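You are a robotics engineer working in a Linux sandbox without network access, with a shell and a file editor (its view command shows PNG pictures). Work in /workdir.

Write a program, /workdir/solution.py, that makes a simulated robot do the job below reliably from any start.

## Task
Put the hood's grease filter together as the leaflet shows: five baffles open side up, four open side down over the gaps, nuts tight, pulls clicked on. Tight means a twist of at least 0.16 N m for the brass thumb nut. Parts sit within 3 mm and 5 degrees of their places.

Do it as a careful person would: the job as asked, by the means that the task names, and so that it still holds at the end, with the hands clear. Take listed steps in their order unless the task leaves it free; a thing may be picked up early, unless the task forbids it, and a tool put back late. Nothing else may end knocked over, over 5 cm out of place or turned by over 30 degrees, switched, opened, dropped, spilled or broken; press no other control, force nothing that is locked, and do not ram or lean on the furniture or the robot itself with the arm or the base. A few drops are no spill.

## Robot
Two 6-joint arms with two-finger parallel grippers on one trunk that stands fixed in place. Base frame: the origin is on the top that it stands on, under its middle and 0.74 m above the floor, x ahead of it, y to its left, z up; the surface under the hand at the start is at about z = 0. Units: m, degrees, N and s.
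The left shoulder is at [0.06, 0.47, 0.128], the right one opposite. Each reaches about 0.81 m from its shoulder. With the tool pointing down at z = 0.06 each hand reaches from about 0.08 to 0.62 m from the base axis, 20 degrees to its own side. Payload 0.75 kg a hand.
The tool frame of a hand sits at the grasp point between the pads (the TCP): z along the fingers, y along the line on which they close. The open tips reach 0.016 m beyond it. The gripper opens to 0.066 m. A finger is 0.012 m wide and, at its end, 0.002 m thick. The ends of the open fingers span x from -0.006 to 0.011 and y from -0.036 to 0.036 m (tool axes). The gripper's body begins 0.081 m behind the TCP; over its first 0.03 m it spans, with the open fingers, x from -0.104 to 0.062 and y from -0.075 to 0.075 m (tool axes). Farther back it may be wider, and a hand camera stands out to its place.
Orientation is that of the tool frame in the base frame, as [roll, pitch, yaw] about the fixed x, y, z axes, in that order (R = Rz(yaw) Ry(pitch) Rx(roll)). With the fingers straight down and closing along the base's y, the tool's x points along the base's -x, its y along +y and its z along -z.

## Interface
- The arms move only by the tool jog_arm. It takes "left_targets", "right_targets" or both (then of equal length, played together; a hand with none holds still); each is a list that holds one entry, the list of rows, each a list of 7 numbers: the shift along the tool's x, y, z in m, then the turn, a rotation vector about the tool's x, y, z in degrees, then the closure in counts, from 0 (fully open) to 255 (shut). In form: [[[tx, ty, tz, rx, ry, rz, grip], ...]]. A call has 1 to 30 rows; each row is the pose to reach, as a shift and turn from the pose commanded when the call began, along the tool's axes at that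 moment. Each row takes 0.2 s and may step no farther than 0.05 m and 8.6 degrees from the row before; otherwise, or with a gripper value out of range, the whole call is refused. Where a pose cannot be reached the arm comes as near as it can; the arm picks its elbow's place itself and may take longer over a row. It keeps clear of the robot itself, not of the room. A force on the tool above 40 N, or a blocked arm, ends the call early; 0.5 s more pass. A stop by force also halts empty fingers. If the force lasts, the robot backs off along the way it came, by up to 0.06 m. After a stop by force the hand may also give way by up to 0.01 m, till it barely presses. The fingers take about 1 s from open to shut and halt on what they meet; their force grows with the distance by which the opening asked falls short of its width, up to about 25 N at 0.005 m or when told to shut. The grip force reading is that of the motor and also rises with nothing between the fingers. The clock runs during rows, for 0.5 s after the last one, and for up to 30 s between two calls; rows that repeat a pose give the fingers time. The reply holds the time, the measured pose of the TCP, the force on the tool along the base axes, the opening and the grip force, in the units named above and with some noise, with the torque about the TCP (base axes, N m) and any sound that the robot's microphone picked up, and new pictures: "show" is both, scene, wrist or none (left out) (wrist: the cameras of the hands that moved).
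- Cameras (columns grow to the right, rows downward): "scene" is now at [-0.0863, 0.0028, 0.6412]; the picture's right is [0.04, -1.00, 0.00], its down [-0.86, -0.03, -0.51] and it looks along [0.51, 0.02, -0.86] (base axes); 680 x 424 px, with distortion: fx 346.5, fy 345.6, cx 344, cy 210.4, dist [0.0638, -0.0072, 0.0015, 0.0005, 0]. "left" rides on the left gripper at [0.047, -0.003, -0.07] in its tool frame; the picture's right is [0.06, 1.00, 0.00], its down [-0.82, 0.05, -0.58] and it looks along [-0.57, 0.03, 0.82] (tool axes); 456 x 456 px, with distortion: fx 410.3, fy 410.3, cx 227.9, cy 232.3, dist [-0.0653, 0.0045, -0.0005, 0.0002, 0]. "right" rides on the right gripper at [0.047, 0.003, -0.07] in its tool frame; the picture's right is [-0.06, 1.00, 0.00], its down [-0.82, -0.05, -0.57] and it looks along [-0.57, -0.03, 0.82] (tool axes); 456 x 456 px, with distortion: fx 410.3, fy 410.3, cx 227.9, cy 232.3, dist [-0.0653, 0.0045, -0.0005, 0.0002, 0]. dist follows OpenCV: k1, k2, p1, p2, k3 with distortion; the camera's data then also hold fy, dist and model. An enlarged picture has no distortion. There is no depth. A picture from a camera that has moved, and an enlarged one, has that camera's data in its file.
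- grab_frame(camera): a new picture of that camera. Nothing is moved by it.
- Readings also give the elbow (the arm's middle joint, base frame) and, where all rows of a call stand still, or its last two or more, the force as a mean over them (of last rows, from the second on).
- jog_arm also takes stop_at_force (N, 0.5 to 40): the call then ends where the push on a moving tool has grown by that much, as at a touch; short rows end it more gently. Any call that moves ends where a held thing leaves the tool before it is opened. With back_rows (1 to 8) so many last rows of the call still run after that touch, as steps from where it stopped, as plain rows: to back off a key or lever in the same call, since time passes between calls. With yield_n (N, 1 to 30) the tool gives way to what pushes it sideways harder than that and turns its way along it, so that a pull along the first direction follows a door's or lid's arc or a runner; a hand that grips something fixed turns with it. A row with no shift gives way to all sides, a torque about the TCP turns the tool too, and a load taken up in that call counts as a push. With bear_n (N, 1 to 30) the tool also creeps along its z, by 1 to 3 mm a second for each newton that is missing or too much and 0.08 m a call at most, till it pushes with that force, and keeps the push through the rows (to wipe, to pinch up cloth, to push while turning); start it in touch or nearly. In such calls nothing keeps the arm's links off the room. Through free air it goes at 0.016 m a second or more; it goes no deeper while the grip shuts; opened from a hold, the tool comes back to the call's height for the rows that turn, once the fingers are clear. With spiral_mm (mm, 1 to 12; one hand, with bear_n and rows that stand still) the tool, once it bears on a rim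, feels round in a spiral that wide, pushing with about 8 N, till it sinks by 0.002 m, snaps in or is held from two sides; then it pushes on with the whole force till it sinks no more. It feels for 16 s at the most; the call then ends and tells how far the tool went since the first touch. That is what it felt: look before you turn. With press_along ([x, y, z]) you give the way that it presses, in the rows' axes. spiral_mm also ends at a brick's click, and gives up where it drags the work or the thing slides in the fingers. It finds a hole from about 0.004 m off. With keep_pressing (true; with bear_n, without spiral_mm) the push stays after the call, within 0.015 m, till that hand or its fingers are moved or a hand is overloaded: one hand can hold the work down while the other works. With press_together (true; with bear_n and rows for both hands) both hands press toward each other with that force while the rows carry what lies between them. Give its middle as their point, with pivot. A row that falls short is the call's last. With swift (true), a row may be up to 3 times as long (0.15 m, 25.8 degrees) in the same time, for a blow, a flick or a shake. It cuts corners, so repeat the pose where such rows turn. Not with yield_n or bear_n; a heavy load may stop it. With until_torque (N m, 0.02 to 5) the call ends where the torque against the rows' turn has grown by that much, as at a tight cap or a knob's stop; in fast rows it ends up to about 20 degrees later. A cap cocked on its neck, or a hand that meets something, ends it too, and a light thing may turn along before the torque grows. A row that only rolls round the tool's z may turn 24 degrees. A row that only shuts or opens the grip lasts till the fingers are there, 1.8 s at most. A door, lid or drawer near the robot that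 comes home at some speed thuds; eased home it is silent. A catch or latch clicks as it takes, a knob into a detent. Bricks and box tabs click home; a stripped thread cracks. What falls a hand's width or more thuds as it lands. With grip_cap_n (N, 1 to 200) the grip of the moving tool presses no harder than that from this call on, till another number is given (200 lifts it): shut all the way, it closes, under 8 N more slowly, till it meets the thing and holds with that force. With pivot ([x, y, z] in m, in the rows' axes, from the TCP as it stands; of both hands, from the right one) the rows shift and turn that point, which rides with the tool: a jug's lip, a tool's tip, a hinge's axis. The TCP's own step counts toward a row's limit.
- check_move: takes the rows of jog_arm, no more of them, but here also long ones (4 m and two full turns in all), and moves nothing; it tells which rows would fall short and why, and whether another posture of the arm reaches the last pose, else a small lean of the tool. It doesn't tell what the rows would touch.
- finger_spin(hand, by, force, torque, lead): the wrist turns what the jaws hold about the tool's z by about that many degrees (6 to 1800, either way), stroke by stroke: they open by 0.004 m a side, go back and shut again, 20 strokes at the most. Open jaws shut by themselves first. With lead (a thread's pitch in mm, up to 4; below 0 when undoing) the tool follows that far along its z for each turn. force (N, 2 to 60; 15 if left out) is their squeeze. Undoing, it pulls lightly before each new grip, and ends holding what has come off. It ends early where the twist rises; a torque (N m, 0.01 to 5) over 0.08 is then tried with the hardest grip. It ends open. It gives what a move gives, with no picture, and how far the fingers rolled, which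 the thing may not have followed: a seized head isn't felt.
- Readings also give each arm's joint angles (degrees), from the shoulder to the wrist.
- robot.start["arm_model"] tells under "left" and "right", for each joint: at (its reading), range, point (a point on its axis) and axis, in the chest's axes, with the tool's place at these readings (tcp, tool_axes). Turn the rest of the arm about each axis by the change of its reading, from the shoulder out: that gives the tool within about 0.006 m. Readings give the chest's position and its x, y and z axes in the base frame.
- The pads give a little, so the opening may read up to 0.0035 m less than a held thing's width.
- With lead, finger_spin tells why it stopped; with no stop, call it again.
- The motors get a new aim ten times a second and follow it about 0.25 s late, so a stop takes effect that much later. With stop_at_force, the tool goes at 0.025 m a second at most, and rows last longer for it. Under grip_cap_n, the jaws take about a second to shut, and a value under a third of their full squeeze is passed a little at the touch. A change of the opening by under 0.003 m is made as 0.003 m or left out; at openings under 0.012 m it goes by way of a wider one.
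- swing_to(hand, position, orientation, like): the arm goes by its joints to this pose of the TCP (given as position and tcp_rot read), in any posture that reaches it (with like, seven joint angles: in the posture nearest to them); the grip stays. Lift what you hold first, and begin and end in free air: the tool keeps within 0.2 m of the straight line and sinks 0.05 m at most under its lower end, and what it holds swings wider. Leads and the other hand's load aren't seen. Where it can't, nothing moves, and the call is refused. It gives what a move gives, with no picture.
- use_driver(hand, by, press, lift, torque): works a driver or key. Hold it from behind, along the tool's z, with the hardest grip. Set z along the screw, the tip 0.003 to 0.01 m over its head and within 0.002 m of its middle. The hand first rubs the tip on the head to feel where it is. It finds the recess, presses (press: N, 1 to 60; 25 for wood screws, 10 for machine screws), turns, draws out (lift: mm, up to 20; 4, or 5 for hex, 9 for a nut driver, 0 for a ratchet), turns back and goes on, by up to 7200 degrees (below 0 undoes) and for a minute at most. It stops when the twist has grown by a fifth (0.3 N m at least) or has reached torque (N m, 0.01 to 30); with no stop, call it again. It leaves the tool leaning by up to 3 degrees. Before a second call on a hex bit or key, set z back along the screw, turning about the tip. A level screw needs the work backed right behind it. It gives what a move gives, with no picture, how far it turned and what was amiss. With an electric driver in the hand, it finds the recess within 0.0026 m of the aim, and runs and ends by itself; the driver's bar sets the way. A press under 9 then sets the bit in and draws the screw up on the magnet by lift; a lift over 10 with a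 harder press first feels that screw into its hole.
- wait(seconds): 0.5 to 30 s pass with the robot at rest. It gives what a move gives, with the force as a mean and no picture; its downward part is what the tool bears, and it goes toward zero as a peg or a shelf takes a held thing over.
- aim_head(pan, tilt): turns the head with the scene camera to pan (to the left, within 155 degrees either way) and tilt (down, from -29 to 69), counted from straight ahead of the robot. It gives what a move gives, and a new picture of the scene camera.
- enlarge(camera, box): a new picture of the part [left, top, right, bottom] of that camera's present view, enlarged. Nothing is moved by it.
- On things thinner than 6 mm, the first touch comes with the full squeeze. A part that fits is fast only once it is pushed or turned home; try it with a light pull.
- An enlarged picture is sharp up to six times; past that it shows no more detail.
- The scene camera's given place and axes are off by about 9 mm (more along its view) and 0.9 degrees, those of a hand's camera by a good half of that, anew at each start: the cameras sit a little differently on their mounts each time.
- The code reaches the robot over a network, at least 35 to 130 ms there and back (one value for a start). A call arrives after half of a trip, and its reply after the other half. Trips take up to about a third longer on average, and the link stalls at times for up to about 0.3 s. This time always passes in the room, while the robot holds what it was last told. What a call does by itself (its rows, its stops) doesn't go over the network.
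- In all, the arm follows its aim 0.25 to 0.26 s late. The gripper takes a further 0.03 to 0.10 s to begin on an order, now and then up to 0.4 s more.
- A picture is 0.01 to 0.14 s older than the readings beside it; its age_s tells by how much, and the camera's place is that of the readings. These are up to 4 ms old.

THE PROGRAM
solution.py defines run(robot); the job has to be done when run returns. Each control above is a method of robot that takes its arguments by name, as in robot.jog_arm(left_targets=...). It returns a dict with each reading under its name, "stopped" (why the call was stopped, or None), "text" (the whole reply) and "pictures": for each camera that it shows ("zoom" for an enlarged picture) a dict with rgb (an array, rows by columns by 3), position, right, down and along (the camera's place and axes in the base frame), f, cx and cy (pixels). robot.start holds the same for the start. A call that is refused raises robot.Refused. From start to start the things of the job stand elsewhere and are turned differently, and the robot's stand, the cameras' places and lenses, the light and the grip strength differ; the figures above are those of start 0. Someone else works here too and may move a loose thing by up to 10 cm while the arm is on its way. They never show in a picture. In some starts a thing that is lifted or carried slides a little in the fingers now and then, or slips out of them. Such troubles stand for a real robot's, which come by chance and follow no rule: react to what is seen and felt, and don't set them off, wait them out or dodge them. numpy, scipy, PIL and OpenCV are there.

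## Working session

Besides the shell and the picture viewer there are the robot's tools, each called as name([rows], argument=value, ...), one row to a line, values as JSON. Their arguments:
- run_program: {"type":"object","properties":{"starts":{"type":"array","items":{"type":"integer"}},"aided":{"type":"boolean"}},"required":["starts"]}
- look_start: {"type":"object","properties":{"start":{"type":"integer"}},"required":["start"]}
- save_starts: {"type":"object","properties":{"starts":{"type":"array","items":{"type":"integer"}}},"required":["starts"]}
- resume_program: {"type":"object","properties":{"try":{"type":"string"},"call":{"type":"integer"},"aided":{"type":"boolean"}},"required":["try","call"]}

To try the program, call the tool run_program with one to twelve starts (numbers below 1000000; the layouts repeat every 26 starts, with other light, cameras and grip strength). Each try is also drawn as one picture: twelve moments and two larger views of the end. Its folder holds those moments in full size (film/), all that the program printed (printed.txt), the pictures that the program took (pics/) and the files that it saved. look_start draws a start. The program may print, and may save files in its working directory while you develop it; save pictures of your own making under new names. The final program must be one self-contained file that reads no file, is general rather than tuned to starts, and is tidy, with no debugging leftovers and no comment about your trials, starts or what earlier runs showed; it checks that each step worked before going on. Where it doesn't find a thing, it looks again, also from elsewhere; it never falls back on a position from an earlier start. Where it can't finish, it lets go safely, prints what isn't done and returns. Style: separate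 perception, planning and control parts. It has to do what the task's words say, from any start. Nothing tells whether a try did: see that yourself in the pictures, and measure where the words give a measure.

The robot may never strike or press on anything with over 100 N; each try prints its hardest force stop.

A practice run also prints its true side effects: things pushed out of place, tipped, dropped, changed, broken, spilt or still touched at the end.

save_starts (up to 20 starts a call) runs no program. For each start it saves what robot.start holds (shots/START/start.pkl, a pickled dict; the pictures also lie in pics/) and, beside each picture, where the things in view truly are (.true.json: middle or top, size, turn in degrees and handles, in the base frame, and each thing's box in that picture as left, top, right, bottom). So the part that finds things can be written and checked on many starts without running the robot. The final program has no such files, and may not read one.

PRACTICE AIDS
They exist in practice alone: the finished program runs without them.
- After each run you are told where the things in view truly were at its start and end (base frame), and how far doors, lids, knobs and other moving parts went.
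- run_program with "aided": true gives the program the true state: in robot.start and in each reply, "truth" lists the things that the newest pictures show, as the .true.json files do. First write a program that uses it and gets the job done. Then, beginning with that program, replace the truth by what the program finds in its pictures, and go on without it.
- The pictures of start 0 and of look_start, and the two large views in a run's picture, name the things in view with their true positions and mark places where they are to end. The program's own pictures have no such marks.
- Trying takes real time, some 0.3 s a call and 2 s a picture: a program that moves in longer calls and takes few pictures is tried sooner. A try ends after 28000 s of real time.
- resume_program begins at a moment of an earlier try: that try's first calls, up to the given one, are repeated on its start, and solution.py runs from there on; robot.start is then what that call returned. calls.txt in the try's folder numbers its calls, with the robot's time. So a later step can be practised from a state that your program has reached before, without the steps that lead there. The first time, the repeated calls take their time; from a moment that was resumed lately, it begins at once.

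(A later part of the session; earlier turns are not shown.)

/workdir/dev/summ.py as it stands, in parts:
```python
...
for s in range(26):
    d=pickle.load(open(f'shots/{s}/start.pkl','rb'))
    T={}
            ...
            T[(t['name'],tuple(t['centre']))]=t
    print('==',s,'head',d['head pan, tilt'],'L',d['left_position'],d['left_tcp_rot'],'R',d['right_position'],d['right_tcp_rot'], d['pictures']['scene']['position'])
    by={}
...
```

```bash
cd /workdir; cat > dev/mont.py <<'E'
import pickle,sys,numpy as np,cv2
def mont(ims,cols,out,scale=1):
    h=max(i.shape[0] for i in ims); w=max(i.shape[1] for i in ims)
    rows=(len(ims)+cols-1)//cols
    M=np.zeros((rows*h,cols*w,3),np.uint8)
    for k,i in enumerate(ims): M[k//cols*h:k//cols*h+i.shape[0],k%cols*w:k%cols*w+i.shape[1]]=i
    if scale!=1: M=cv2.resize(M,None,fx=scale,fy=scale,interpolation=cv2.INTER_CUBIC)
    cv2.imwrite(out,M[...,::-1])
if __name__=='__main__':
    for j in range(0,26,6):
        ims=[]
        for s in range(j,min(j+6,26)):
            d=pickle.load(open(f'shots/{s}/start.pkl','rb'))
            im=d['pictures']['scene']['rgb'].copy(); cv2.putText(im,str(s),(5,25),0,0.8,(255,0,0),2); ims.append(im)
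        mont(ims,2,f'dev/m{j}.png')
E
python3 dev/mont.py; cat shots/0/pics/000_right.true.json
```

```text
{"time_s": 0.0, "things": [{"name": "filter frame", "centre": [0.37, 0.07, 0.025], "size": [0.288, 0.272, 0.049], "yaw": -90.0, "tilt": 0, "foot_top_z": [0.0, 0.049], "box": [323, -4, 465, 269]}, {"name": "filter baffle", "centre": [0.33, 0.511, 0.016], "size": [0.032, 0.21, 0.014], "yaw": 90.0, "tilt": 180, "foot_top_z": [0.009, 0.023]}, {"name": "filter baffle", "centre": [0.33, 0.453, 0.016], "size": [0.032, 0.21, 0.014], "yaw": 90.0, "tilt": 180, "foot_top_z": [0.009, 0.023]}, {"name": "filter baffle", "centre": [0.33, 0.395, 0.016], "size": [0.032, 0.21, 0.014], "yaw": -90.0, "tilt": 0, "foot_top_z": [0.009, 0.023]}, {"name": "filter baffle", "centre": [0.33, 0.337, 0.016], "size": [0.032, 0.21, 0.014], "yaw": 90.0, "tilt": 180, "foot_top_z": [0.009, 0.023]}, {"name": "filter baffle", "centre": [0.33, 0.279, 0.016], "size": [0.032, 0.21, 0.014], "yaw": -90.0, "tilt": 0, "foot_top_z": [0.009, 0.023]}, {"name": "filter baffle", "centre": [0.323, -0.12, 0.016], "size": [0.032, 0.21, 0.014], "yaw": 90.0, "tilt": 180, "foot_top_z": [0.009, 0.023], "box": [256, -5, 304, 211]}, {"name": "filter baffle", "centre": [0.323, -0.176, 0.016], "size": [0.032, 0.21, 0.014], "yaw": -90.0, "tilt": 0, "foot_top_z": [0.009, 0.023], "box": [185, -5, 248, 219]}, {"name": "filter baffle", "centre": [0.323, -0.232, 0.016], "size": [0.032, 0.21, 0.014], "yaw": 90.0, "tilt": 180, "foot_top_z": [0.009, 0.023], "box": [109, -5, 194, 226]}, {"name": "filter baffle", "centre": [0.324, -0.288, 0.016], "size": [0.032, 0.21, 0.014], "yaw": 90.0, "tilt": 180, "foot_top_z": [0.009, 0.023], "box": [33, -4, 140, 234]}, {"name": "blue clamp bar", "centre": [0.493, 0.395, 0.021], "size": [0.288,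 0.036, 0.006], "yaw": -90.0, "tilt": 0, "foot_top_z": [0.018, 0.024]}, {"name": "blue clamp bar", "centre": [0.486, -0.245, 0.021], "size": [0.288, 0.036, 0.006], "yaw": -90.0, "tilt": 0, "foot_top_z": [0.018, 0.024], "box": [45, 238, 306, 305]}, {"name": "black pull", "centre": [0.39, -0.34, 0.023], "size": [0.024, 0.023, 0.028], "yaw": 90.0, "tilt": 0, "foot_top_z": [0.009, 0.037], "box": [62, 191, 69, 210]}, {"name": "black pull", "centre": [0.071, -0.299, 0.014], "size": [0.024, 0.023, 0.028], "yaw": -29.0, "tilt": 0, "foot_top_z": [0.0, 0.028]}, {"name": "brass thumb nut", "centre": [0.279, -0.489, 0.007], "size": [0.026, 0.026, 0.013], "yaw": -25.0, "tilt": 0, "foot_top_z": [0.0, 0.013]}, {"name": "brass thumb nut", "centre": [0.115, -0.09, 0.007], "size": [0.026, 0.026, 0.013], "yaw": -2.0, "tilt": 0, "foot_top_z": [0.0, 0.013]}]}
```

View /workdir/dev/m0.png

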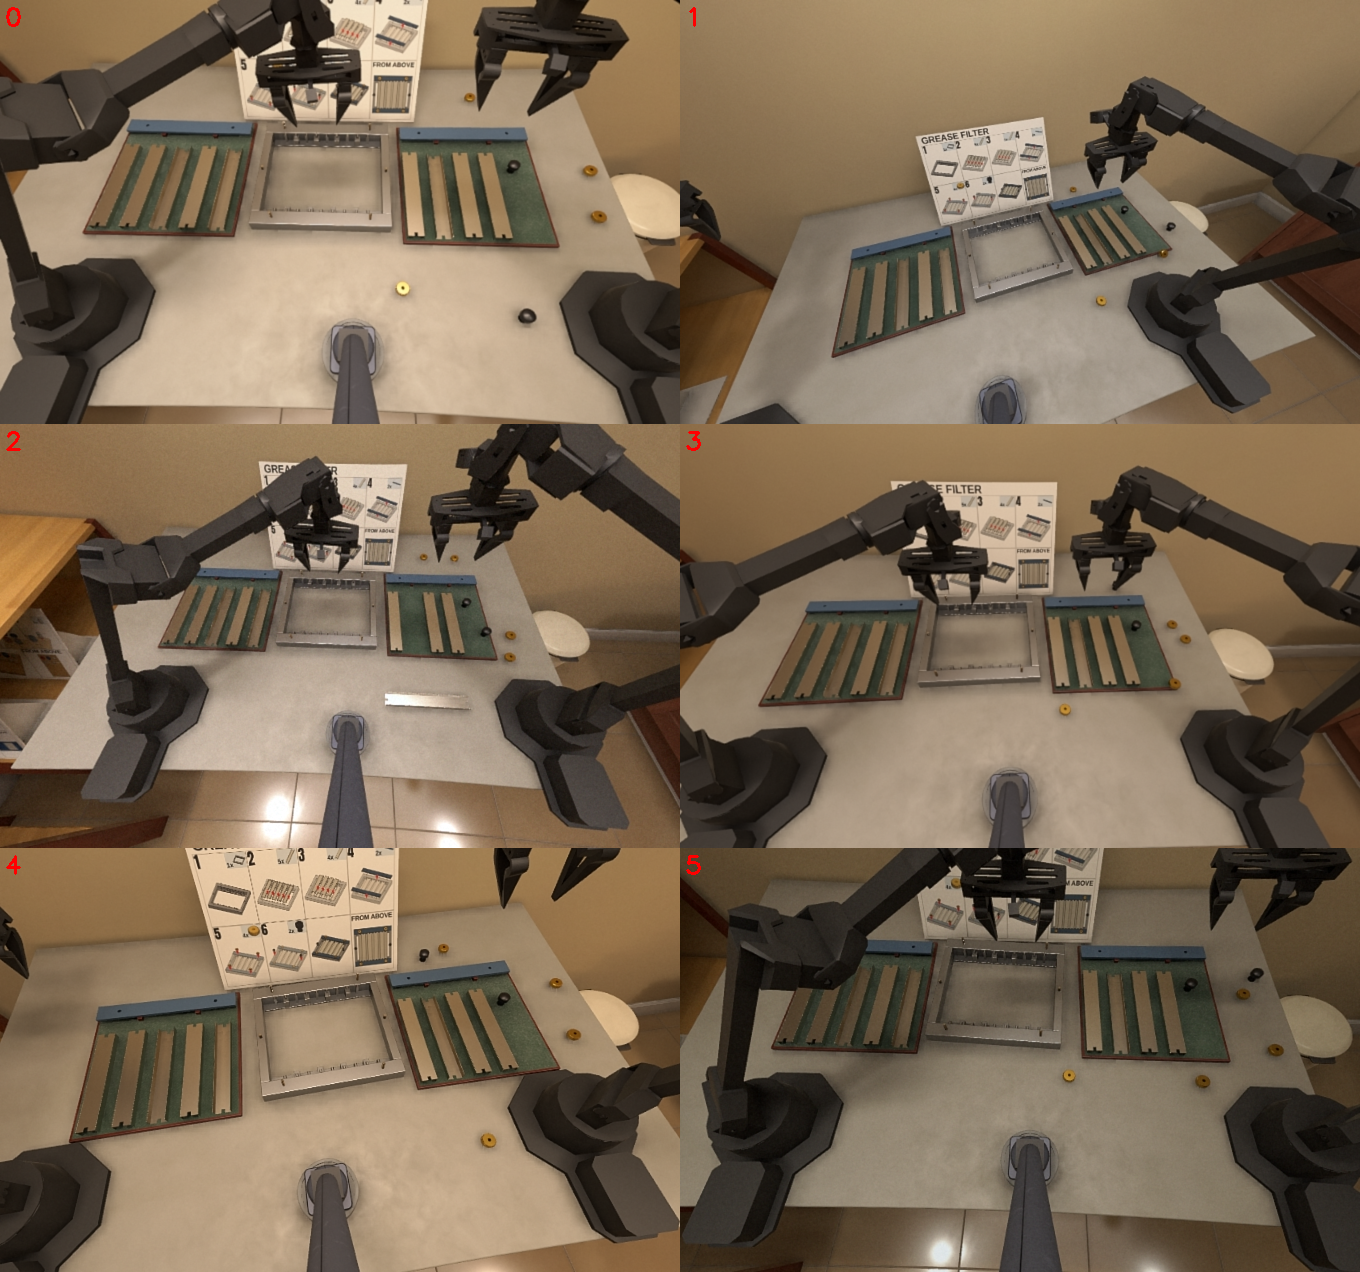

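```bash
cd /workdir; cat > solution.py <<'E'
import numpy as np, os, sys, time
def run(robot):
    print(os.getcwd(), sys.version, os.cpu_count(), [m for m in dir(robot) if not m.startswith('_')])
    r=robot.aim_head(pan=-17, tilt=40)
    print(r['text'])
    p=r['pictures']['scene']
    def proj(P):
        d=np.array(P)-p['position']; z=d@p['along']
        return p['cx']+p['f']*(d@p['right'])/z, p['cy']+p['f']*(d@p['down'])/z
    u,v=proj([0.55,-0.13,0.15])
    for box in ([u-85,v-75,u+85,v+65],[u-80,v-60,u+10,v+5],[u-10,v-65,u+80,v],[u-70,v-10,u+10,v+55],[u,v-20,u+80,v+45]):
        z=robot.enlarge(camera='scene',box=[int(b) for b in box]); print(z['text']); 
        print({k:(w if k!='rgb' else w.shape) for k,w in z['pictures']['zoom'].items()})
    u,v=proj([0.37,-0.13,0.02])
    for box in ([u-70,v-55,u+70,v+55],[u-50,v-50,u+40,v],[u-50,v,u+50,v+55]):
        z=robot.enlarge(camera='scene',box=[int(b) for b in box])
    print(z.get('truth'))
E
```

```text
(no output)
```

run_program(starts=[1], aided=true)

```text
start 1: the program ran to its end; ended at 2 s after 9 calls; force stops 0; side effects: none; picture: runs/004_start1/film.png
truly, at the start (base frame, m): filter frame middle [0.37, -0.13, 0.025], turned -90.0 degrees; filter baffle middle [0.33, 0.311, 0.016], turned 90.0 degrees; filter baffle middle [0.33, 0.253, 0.016], turned 90.0 degrees; filter baffle middle [0.33, 0.195, 0.016], turned -90.0 degrees; filter baffle middle [0.33, 0.137, 0.016], turned 90.0 degrees; filter baffle middle [0.33, 0.079, 0.016], turned -90.0 degrees; filter baffle middle [0.33, -0.329, 0.016], turned 90.0 degrees; filter baffle middle [0.33, -0.385, 0.016], turned -90.0 degrees; filter baffle middle [0.33, -0.441, 0.016], turned 90.0 degrees; filter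 baffle middle [0.33, -0.497, 0.016], turned 90.0 degrees; blue clamp bar middle [0.493, 0.195, 0.021], turned -90.0 degrees; blue clamp bar middle [0.493, -0.455, 0.021], turned -90.0 degrees; black pull middle [0.396, -0.549, 0.023], turned 90.0 degrees; black pull middle [0.288, -0.654, 0.014], turned 52.0 degrees; brass thumb nut middle [0.209, -0.563, 0.011], turned 142.0 degrees; brass thumb nut middle [0.134, -0.307, 0.007], turned -162.0 degrees
truly, at the end (base frame, m): filter frame middle [0.37, -0.13, 0.025], turned -90.0 degrees; filter baffle middle [0.33, 0.311, 0.016], turned 90.0 degrees; filter baffle middle [0.33, 0.253, 0.016], turned 90.0 degrees; filter baffle middle [0.33, 0.195, 0.016], turned -90.0 degrees; filter baffle middle [0.33, 0.137, 0.016], turned 90.0 degrees; filter baffle middle [0.33, 0.079, 0.016], turned -90.0 degrees; filter baffle middle [0.33, -0.329, 0.016], turned 90.0 degrees; filter baffle middle [0.33, -0.385, 0.016], turned -90.0 degrees; filter baffle middle [0.33, -0.441, 0.016], turned 90.0 degrees; filter baffle middle [0.33, -0.497, 0.016], turned 90.0 degrees; blue clamp bar middle [0.493, 0.195, 0.021], turned -90.0 degrees; blue clamp bar middle [0.493, -0.455, 0.021], turned -90.0 degrees; black pull middle [0.396, -0.549, 0.023], turned 90.0 degrees; black pull middle [0.288, -0.654, 0.014], turned 52.0 degrees; brass thumb nut middle [0.209, -0.563, 0.011], turned 142.0 degrees; brass thumb nut middle [0.134, -0.307, 0.007], turned -162.0 degrees
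   ]), 'down': array([-0.6136,  0.1887, -0.7668]), 'along': array([ 0.7329, -0.2254, -0.6419]), 'f': 1601.4, 'cx': 249.3, 'cy': 132.9, 'age_s': 0.044, 'rgb': (423, 680, 3)}
[{'name': 'filter frame', 'centre': [0.37, -0.13, 0.025], 'size': [0.288, 0.272, 0.049], 'yaw': -90.0, 'tilt': 0, 'foot_top_z': [0.0, 0.049]}, {'name': 'filter baffle', 'centre': [0.33, 0.311, 0.016], 'size': [0.032, 0.21, 0.014], 'yaw': 90.0, 'tilt': 180, 'foot_top_z': [0.009, 0.023]}, {'name': 'filter baffle', 'centre': [0.33, 0.253, 0.016], 'size': [0.032, 0.21, 0.014], 'yaw': 90.0, 'tilt': 180, 'foot_top_z': [0.009, 0.023]}, {'name': 'filter baffle', 'centre': [0.33, 0.195, 0.016], 'size': [0.032, 0.21, 0.014], 'yaw': -90.0, 'tilt': 0, 'foot_top_z': [0.009, 0.023]}, {'name': 'filter baffle', 'centre': [0.33, 0.137, 0.016], 'size': [0.032, 0.21, 0.014], 'yaw': 90.0, 'tilt': 180, 'foot_top_z': [0.009, 0.023]}, {'name': 'filter baffle', 'centre': [0.33, 0.079, 0.016], 'size': [0.032, 0.21, 0.014], 'yaw': -90.0, 'tilt': 0, 'foot_top_z': [0.009, 0.023]}, {'name': 'filter baffle', 'centre': [0.33, -0.329, 0.016], 'size': [0.032, 0.21, 0.014], 'yaw': 90.0, 'tilt': 180, 'foot_top_z': [0.009, 0.023]}, {'name': 'filter baffle', 'centre': [0.33, -0.385, 0.016], 'size': [0.032, 0.21, 0.014], 'yaw': -90.0, 'tilt': 0, 'foot_top_z': [0.009, 0.023]}, {'name': 'filter baffle', 'centre': [0.33, -0.441, 0.016], 'size': [0.032, 0.21, 0.014], 'yaw': 90.0, 'tilt': 180, 'foot_top_z': [0.009, 0.023]}, {'name': 'filter baffle', 'centre': [0.33, -0.497, 0.016], 'size': [0.032, 0.21, 0.014], 'yaw': 90.0, 'tilt': 180, 'foot_top_z': [0.009, 0.023]}, {'name': 'blue clamp bar', 'centre': [0.493, 0.195, 0.021], 'size': [0.288, 0.036, 0.006], 'yaw': -90.0, 'tilt': 0, 'foot_top_z': [0.018, 0.024]}, {'name': 'blue clamp bar', 'centre':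 [0.493, -0.455, 0.021], 'size': [0.288, 0.036, 0.006], 'yaw': -90.0, 'tilt': 0, 'foot_top_z': [0.018, 0.024]}, {'name': 'black pull', 'centre': [0.396, -0.549, 0.023], 'size': [0.024, 0.023, 0.028], 'yaw': 90.0, 'tilt': 0, 'foot_top_z': [0.009, 0.037]}, {'name': 'black pull', 'centre': [0.288, -0.654, 0.014], 'size': [0.024, 0.023, 0.028], 'yaw': 52.0, 'tilt': 0, 'foot_top_z': [0.0, 0.028]}, {'name': 'brass thumb nut', 'centre': [0.209, -0.563, 0.011], 'size': [0.026, 0.026, 0.013], 'yaw': 142.0, 'tilt': 56, 'foot_top_z': [-0.006, 0.029]}, {'name': 'brass thumb nut', 'centre': [0.134, -0.307, 0.007], 'size': [0.026, 0.026, 0.013], 'yaw': -162.0, 'tilt': 0, 'foot_top_z': [0.0, 0.013]}]
```

```bash
cd /workdir; ls -R runs/004_start1; head -c 3000 runs/004_start1/printed.txt; cat runs/004_start1/calls.txt
```

```text
runs/004_start1:
calls.txt
film
film.png
pics
printed.txt
solution.py

runs/004_start1/film:
00_0s.png
01_0s.png
02_0s.png
03_1s.png
04_1s.png
05_1s.png
06_1s.png
07_1s.png
08_1s.png
09_2s.png
10_2s.png
11_2s.png

runs/004_start1/pics:
000_left.json
000_left.png
000_right.json
000_right.png
000_scene.json
000_scene.png
001_scene.json
001_scene.png
002_zoom.json
002_zoom.png
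003_zoom.json
003_zoom.png
004_zoom.json
004_zoom.png
005_zoom.json
005_zoom.png
006_zoom.json
006_zoom.png
007_zoom.json
007_zoom.png
008_zoom.json
008_zoom.png
009_zoom.json
009_zoom.png
/workdir/runs/004_start1 3.13.15 (main, Aug  5 2026, 12:25:43) [GCC 15.3.0] 2 ['Refused', 'start']
time: 1.1
left_position: [0.3967, 0.4712, 0.2763]
left_tcp_rot: [179.9, -0.7, -179.9]
left_force: [1.8, 0.3, 2.0]
left_ft_torque: [-0.03, 0.19, -0.01]
left_gripper_width: 0.066
left_grip_force: 0.1
left_joint angles: [-0.2, -3.2, 0.0, 84.6, -0.1, 99.4, -0.1]
left_elbow: [0.1031, 0.4701, 0.4311]
right_position: [0.3045, -0.3658, 0.2816]
right_tcp_rot: [-179.6, -0.5, -179.9]
right_force: [-0.7, 0.2, -0.4]
right_ft_torque: [0.01, -0.12, -0.02]
right_gripper_width: 0.066
right_grip_force: 0.0
right_joint angles: [23.2, -16.5, 0.0, 97.1, -0.1, 100.0, 23.0]
right_elbow: [0.0338, -0.4809, 0.4331]
chest position: [0.0001, 0.0002, 0.128]
chest axes: [[1.0, 0.0, 0.0], [0.0, 1.0, 0.0], [0.0, 0.0, 1.0]]
head pan, tilt: [-17.1, 39.9]
3.03 times; it has an f, cx and cy of its own
{'position': array([-0.0694, -0.0279,  0.6701]), 'right': array([-0.2939, -0.9558,  0.    ]), 'down': array([-0.6136,  0.1887, -0.7668]), 'along': array([ 0.7329, -0.2254, -0.6419]), 'f': 745.8, 'cx': 417.2, 'cy': 228.0, 'age_s': 0.026, 'rgb': (423, 680, 3)}
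6.51 times; it has an f, cx and cy of its own
{'position': array([-0.0694, -0.0279,  0.6701]), 'right': array([-0.2939, -0.9558,  0.    ]), 'down': array([-0.6136,  0.1887, -0.7668]), 'along': array([ 0.7329, -0.2254, -0.6419]), 'f': 1601.4, 'cx': 733.3, 'cy': 393.3, 'age_s': 0.036, 'rgb': (423, 680, 3)}
6.52 times; it has an f, cx and cy of its own
{'position': array([-0.0694, -0.0279,  0.6701]), 'right': array([-0.2939, -0.9558,  0.    ]), 'down': array([-0.6136,  0.1887, -0.7668]), 'along': array([ 0.7329, -0.2254, -0.6419]), 'f': 1603.4, 'cx': 281.4, 'cy': 425.9, 'age_s': 0.046, 'rgb': (423, 680, 3)}
6.52 times; it has an f, cx and cy of its own
{'position': array([-0.0694, -0.0279,  0.6701]), 'right': array([-0.2939, -0.9558,  0.    ]), 'down': array([-0.6136,  0.1887, -0.7668]), 'along': array([ 0.7329, -0.2254, -0.6419]), 'f': 1603.4, 'cx': 702.3, 'cy': 68.0, 'age_s': 0.047, 'rgb': (423, 680, 3)}
6.51 times; it has an f, cx and cy of its own
{'position': array([-0.0694, -0.0279,  0.6701]), 'right': array([-0.2939, -0.9558,  0.    ]), 'down': array([-0.6136,  0.1887, -0.7668]), 'along': array([ 0.7329, -0.2254, -0.6419]), 'f': 1601.4, 'cx': 249.3, 'cy': 132.9, 'age_s': 0.044, 'rgb': (423, 680, 3)}
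[{'name': 'filter frame', 'centre': [0.37, -0.13, 0.025], 'size': [0.288, 0.272, 0.049], 'yaw': -90.0, 'tilt': 0, 'foot_top_z': [0.0, 0.049]}, {'name': 'filter baffle', 'centre': [0.33, 0.311, 0.016], 'size': [0.032, 0.21, 0.014], 'yaw': 90.0, 'tilt': 180, 'foot_top_z': [0.009, 0.023]}, {'name': 'filter baffle', 'centre': [0.33, 0.253, 0.016], 'size': [0.032, 0.21, 0.014], 'yaw': 90.0, 'tilt': 180, 'foot_top_z': [0.009, 0.023]}, {'name': 'filter baffle', 'centre': [0.33, 0.195, 0.016], 'size': [0.032, 0.21, 0.014], 'yaw': -90.0, 'tilt': 0, 'foot_top_z': [0.009, 0.023]}, {'name': 'filter baffle', 'centre': [0.33, 0.137, 0.016], 'size':1 1.1 s aim_head
2 1.3 s enlarge
3 1.4 s enlarge
4 1.5 s enlarge
5 1.6 s enlarge
6 1.7 s enlarge
7 1.8 s enlarge
8 1.9 s enlarge
9 2.0 s enlarge
```

```bash
cd /workdir; cat > dev/mm.py <<'E'
import sys,cv2,numpy as np
from mont import mont
# usage: mm.py out cols scale files...
out,cols,scale=sys.argv[1],int(sys.argv[2]),float(sys.argv[3])
ims=[]
for f in sys.argv[4:]:
    im=cv2.imread(f)[...,::-1].copy()
    cv2.putText(im,f.split('/')[-1][:-4],(3,14),0,0.5,(255,0,0),1)
    ims.append(im)
mont(ims,cols,out,scale)
E
P=runs/004_start1/pics; python3 dev/mm.py dev/a.png 2 1 $P/00[3-6]_zoom.png;  python3 dev/mm.py dev/b.png 2 1 $P/00[2789]_zoom.png
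```

```text
(no output)
```

View /workdir/dev/a.png

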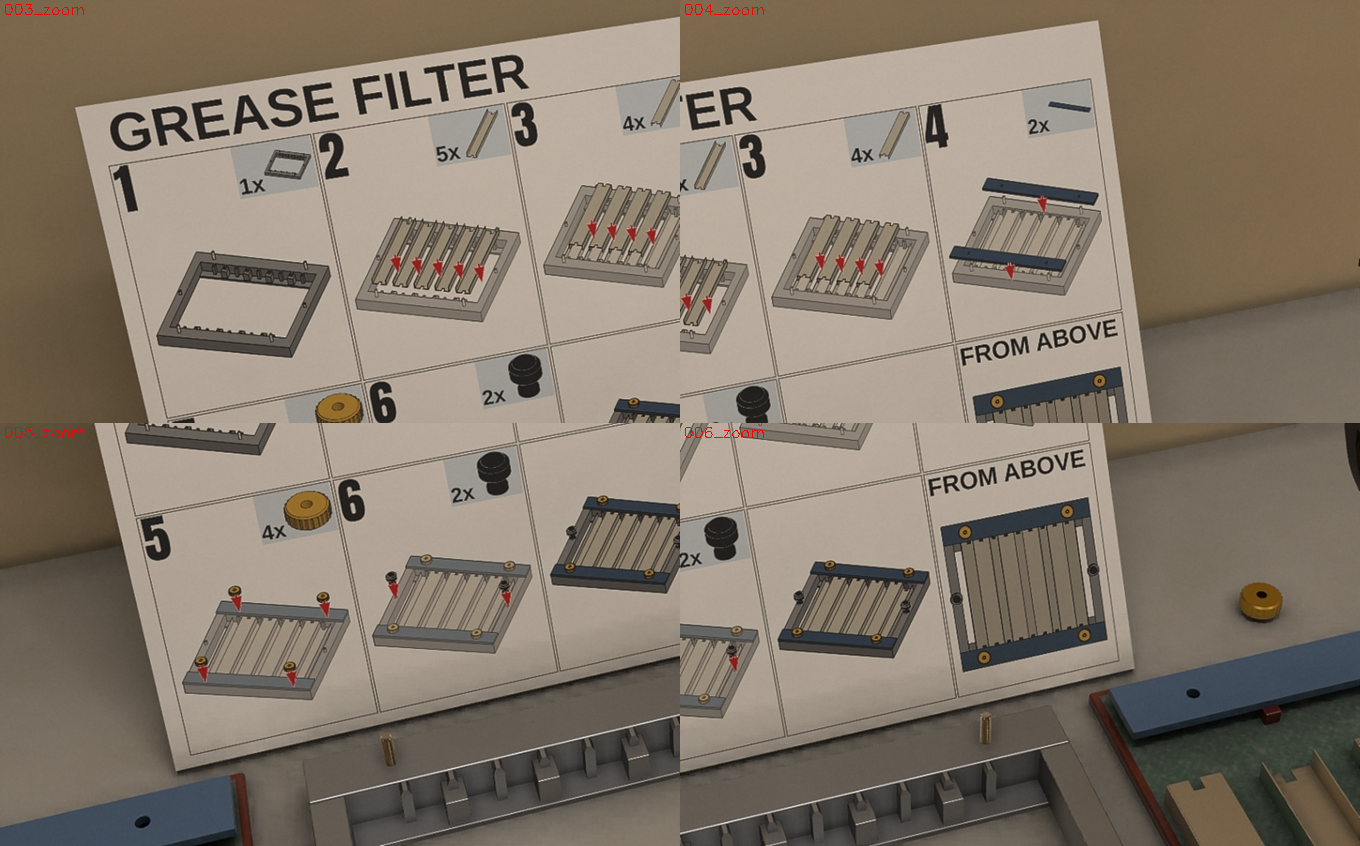

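View /workdir/dev/b.png

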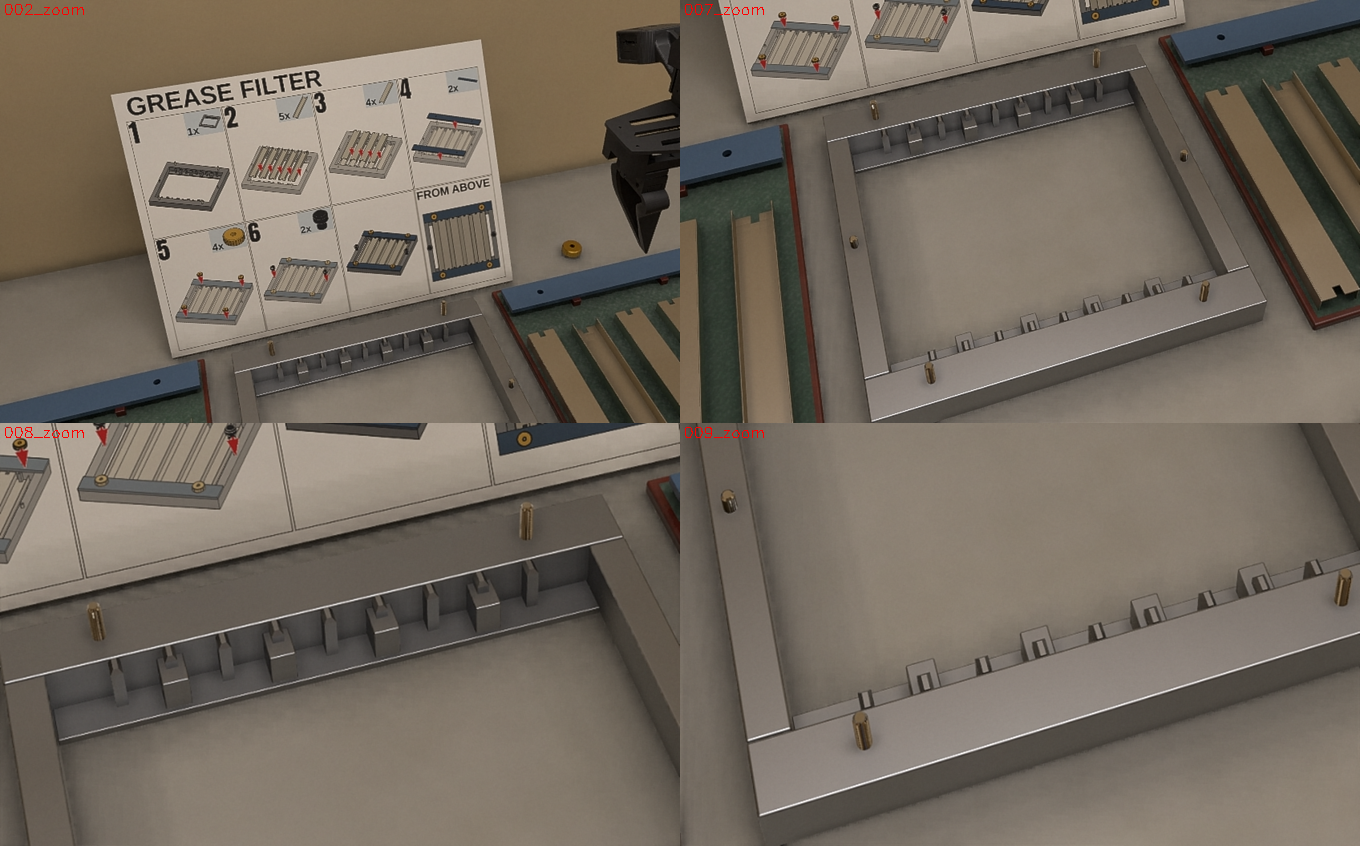

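```bash
cd /workdir; cat > dev/lib0.py <<'E'
import numpy as np, pickle, time
from scipy.spatial.transform import Rotation as Rot
def rpy(a): return Rot.from_euler('xyz',a,degrees=True).as_matrix()
def rv(v): return Rot.from_rotvec(v,degrees=True).as_matrix()
def lg(R): return Rot.from_matrix(R).as_rotvec(degrees=True)
DOWN=rpy([180,0,180])
class Rec:
    def __init__(s,robot):
        s.r=robot; s.log=[('start',{},s.strip(robot.start))]; s.last=robot.start; s.n=0
    def strip(s,r):
        d={k:v for k,v in r.items() if k not in('pictures',)}
        d['pictures']={c:{k:v for k,v in p.items() if k!='rgb'} for c,p in (r.get('pictures') or {}).items()}
        return d
    def __call__(s,name,**kw):
        t=time.time()
        r=getattr(s.r,name)(**kw); s.n+=1
        d=s.strip(r); d['real']=time.time()-t
        s.log.append((name,kw,d))
        if 'left_position' in r: s.last=r
        return r
    def save(s): pickle.dump(s.log,open('log.pkl','wb'))
class Arm:
    def __init__(s,rec,side):
        s.rec=rec; s.side=side; s.g=0
        s.p,s.R=s.meas()
    def meas(s):
        r=s.rec.last; return np.array(r[s.side+'_position']),rpy(r[s.side+'_tcp_rot'])
    def q(s): return np.array(s.rec.last[s.side+'_joint angles'])
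    def go(s,p=None,R=None,g=None,step=0.04,hold=0,**kw):
        p=s.p if p is None else np.array(p,float); R=s.R if R is None else R
        if g is not None: s.g=g
        d=s.R.T@(p-s.p); w=lg(s.R.T@R)
        n=int(max(1,np.ceil(np.linalg.norm(d)/step),np.ceil(np.linalg.norm(w)/8)))
        rows=[[*(d*k/n),*(w*k/n),s.g] for k in range(1,n+1)]
        rows+= [rows[-1]]*hold
        rows=[[float(x) for x in r] for r in rows]
        r=s.rec('jog_arm',**{s.side+'_targets':[rows]},**kw)
        s.p,s.R=p,R
        s.rec.log[-1][2]['cmd']=(s.side,p,R)
        return r
E
cat > solution.py <<'E'
import sys; sys.path.insert(0,'/workdir/dev')
from lib0 import *
def run(robot):
    rec=Rec(robot); L=Arm(rec,'left'); R=Arm(rec,'right')
    r=rec('check_move',left_targets=[[[0,0,0,0,0,0,0],[-0.3,-0.3,0,0,0,0,0]]]); print(r['text'], r.keys())
    r=rec('swing_to',hand='left',position=[0.33,0.2,0.2],orientation=[180,0,180]); print(r['text'])
    L.p=np.array([0.33,0.2,0.2]); L.R=DOWN
    r=L.go([0.33,0.1,0.15]); print(r['text'])
    r=rec('wait',seconds=2); print(r['text'])
    def pr(tag):
        p,Rm=L.meas(); print(tag,'t',rec.last['time'],'cmd',L.p.round(4),'err',((p-L.p)*1000).round(1),lg(Rm@L.R.T).round(2),L.q(),rec.last['left_force'],round(rec.log[-1][2]['real'],2))
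    for ax in range(3):
        for d in [1]*6+[-1]*12+[1]*6:
            p=L.p.copy(); p[ax]+=d*0.0015
            L.go(p); pr(f'ax{ax} {d}')
    for k in range(4):
        rec('wait',seconds=1); pr('wait')
    # pictures
    for p in ([0.40,0.07,0.11],[0.22,0.07,0.11],[0.33,0.18,0.09],[0.36,0.31,0.08]):
        L.go(p,show='wrist',hold=2); pr('pic')
        for box in ([0,0,228,228],[228,0,456,228],[0,228,228,456],[228,228,456,456]):
            rec('enlarge',camera='left',box=box); print(rec.log[-1][2]['real'],rec.log[-1][2]['pictures'])
    rec.save()
E
```

```text
(no output)
```

run_program(starts=[0])

```text
start 0: the program ran to its end; ended at 75 s after 100 calls; force stops 0; side effects: none; picture: runs/005_start0/film.png
truly, at the start (base frame, m): filter frame middle [0.37, 0.07, 0.025], turned -90.0 degrees; filter baffle middle [0.33, 0.511, 0.016], turned 90.0 degrees; filter baffle middle [0.33, 0.453, 0.016], turned 90.0 degrees; filter baffle middle [0.33, 0.395, 0.016], turned -90.0 degrees; filter baffle middle [0.33, 0.337, 0.016], turned 90.0 degrees; filter baffle middle [0.33, 0.279, 0.016], turned -90.0 degrees; filter baffle middle [0.323, -0.12, 0.016], turned 90.0 degrees; filter baffle middle [0.323, -0.176, 0.016], turned -90.0 degrees; filter baffle middle [0.323, -0.232, 0.016], turned 90.0 degrees; filter baffle middle [0.324, -0.288, 0.016], turned 90.0 degrees; blue clamp bar middle [0.493, 0.395, 0.021], turned -90.0 degrees; blue clamp bar middle [0.486, -0.245, 0.021], turned -90.0 degrees; black pull middle [0.39, -0.34, 0.023], turned 90.0 degrees; black pull middle [0.071, -0.299, 0.014], turned -29.0 degrees; brass thumb nut middle [0.279, -0.489, 0.007], turned -25.0 degrees; brass thumb nut middle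 [0.115, -0.09, 0.007], turned -2.0 degrees
truly, at the end (base frame, m): filter frame middle [0.37, 0.07, 0.025], turned -90.0 degrees; filter baffle middle [0.33, 0.511, 0.016], turned 90.0 degrees; filter baffle middle [0.33, 0.453, 0.016], turned 90.0 degrees; filter baffle middle [0.33, 0.395, 0.016], turned -90.0 degrees; filter baffle middle [0.33, 0.337, 0.016], turned 90.0 degrees; filter baffle middle [0.33, 0.279, 0.016], turned -90.0 degrees; filter baffle middle [0.323, -0.12, 0.016], turned 90.0 degrees; filter baffle middle [0.323, -0.176, 0.016], turned -90.0 degrees; filter baffle middle [0.323, -0.232, 0.016], turned 90.0 degrees; filter baffle middle [0.324, -0.288, 0.016], turned 90.0 degrees; blue clamp bar middle [0.493, 0.395, 0.021], turned -90.0 degrees; blue clamp bar middle [0.486, -0.245, 0.021], turned -90.0 degrees; black pull middle [0.39, -0.34, 0.023], turned 90.0 degrees; black pull middle [0.071, -0.299, 0.014], turned -29.0 degrees; brass thumb nut middle [0.279, -0.489, 0.007], turned -25.0 degrees; brass thumb nut middle [0.115, -0.09, 0.007], turned -2.0 degrees
 0.9979,  0.0313]), 'down': array([0.8245, 0.029 , 0.5651]), 'along': array([ 0.5631,  0.0577, -0.8245]), 'f': 786.4, 'cx': -0.2, 'cy': 8.3, 'age_s': 0.116}}
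pic t 72.8 cmd [0.33 0.18 0.09] err [ -1.1   0.9 -10.5] [1.4  1.2  0.09] [ 47.1  13.7   0.  101.2   0.   67.   47.2] [3.6, -5.3, 0.0] 2.49
0.5008621215820312 {'zoom': {'position': array([0.2829, 0.1767, 0.1504]), 'right': array([-0.0607,  0.9978,  0.0236]), 'down': array([0.8289, 0.0372, 0.5581]), 'along': array([ 0.5561,  0.0535, -0.8294]), 'f': 785.6, 'cx': 455.7, 'cy': 464.1, 'age_s': 0.1}}
0.5656836032867432 {'zoom': {'position': array([0.2829, 0.1767, 0.1504]), 'right': array([-0.0607,  0.9978,  0.0235]), 'down': array([0.8289, 0.0372, 0.5581]), 'along': array([ 0.5561,  0.0535, -0.8294]), 'f': 785.9, 'cx': -0.1, 'cy': 464.1, 'age_s': 0.126}}
0.6050176620483398 {'zoom': {'position': array([0.2829, 0.1767, 0.1504]), 'right': array([-0.0607,  0.9978,  0.0235]), 'down': array([0.8289, 0.0372, 0.5581]), 'along': array([ 0.5561,  0.0535, -0.8294]), 'f': 785.9, 'cx': 455.7, 'cy': 8.3, 'age_s': 0.097}}
0.6150698661804199 {'zoom': {'position': array([0.2829, 0.1767, 0.1504]), 'right': array([-0.0607,  0.9978,  0.0235]), 'down': array([0.8289, 0.0372, 0.5581]), 'along': array([ 0.5561,  0.0535, -0.8294]), 'f': 786.4, 'cx': -0.2, 'cy': 8.3, 'age_s': 0.123}}
pic t 74.8 cmd [0.36 0.31 0.08] err [-2.5 -0.1 -7.2] [0.8  1.3  0.09] [ 28.3   4.6   0.  115.3   0.   61.6  28.3] [5.2, -3.7, 0.3] 2.77
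0.6482875347137451 {'zoom': {'position': array([0.3119, 0.3066, 0.1438]), 'right': array([-0.0602,  0.9981,  0.0139]), 'down': array([0.8306, 0.0424, 0.5553]), 'along': array([ 0.5537,  0.045 , -0.8316]), 'f': 785.6, 'cx': 455.7, 'cy': 464.1, 'age_s': 0.097}}
0.6382074356079102 {'zoom': {'position': array([0.3119, 0.3066, 0.1438]), 'right': array([-0.0602,  0.9981,  0.0139]), 'down': array([0.8306, 0.0424, 0.5553]), 'along': array([ 0.5537,  0.045 , -0.8316]), 'f': 785.9, 'cx': -0.1, 'cy': 464.1, 'age_s': 0.101}}
0.5512208938598633 {'zoom': {'position': array([0.3119, 0.3066, 0.1438]), 'right': array([-0.0602,  0.9981,  0.0139]), 'down': array([0.8306, 0.0424, 0.5553]), 'along': array([ 0.5537,  0.045 , -0.8316]), 'f': 785.9, 'cx': 455.7, 'cy': 8.3, 'age_s': 0.127}}
0.49775028228759766 {'zoom': {'position': array([0.3119, 0.3066, 0.1438]), 'right': array([-0.0602,  0.9981,  0.0139]), 'down': array([0.8305, 0.0424, 0.5553]), 'along': array([ 0.5537,  0.045 , -0.8316]), 'f': 786.4, 'cx': -0.2, 'cy': 8.3, 'age_s': 0.121}}
```

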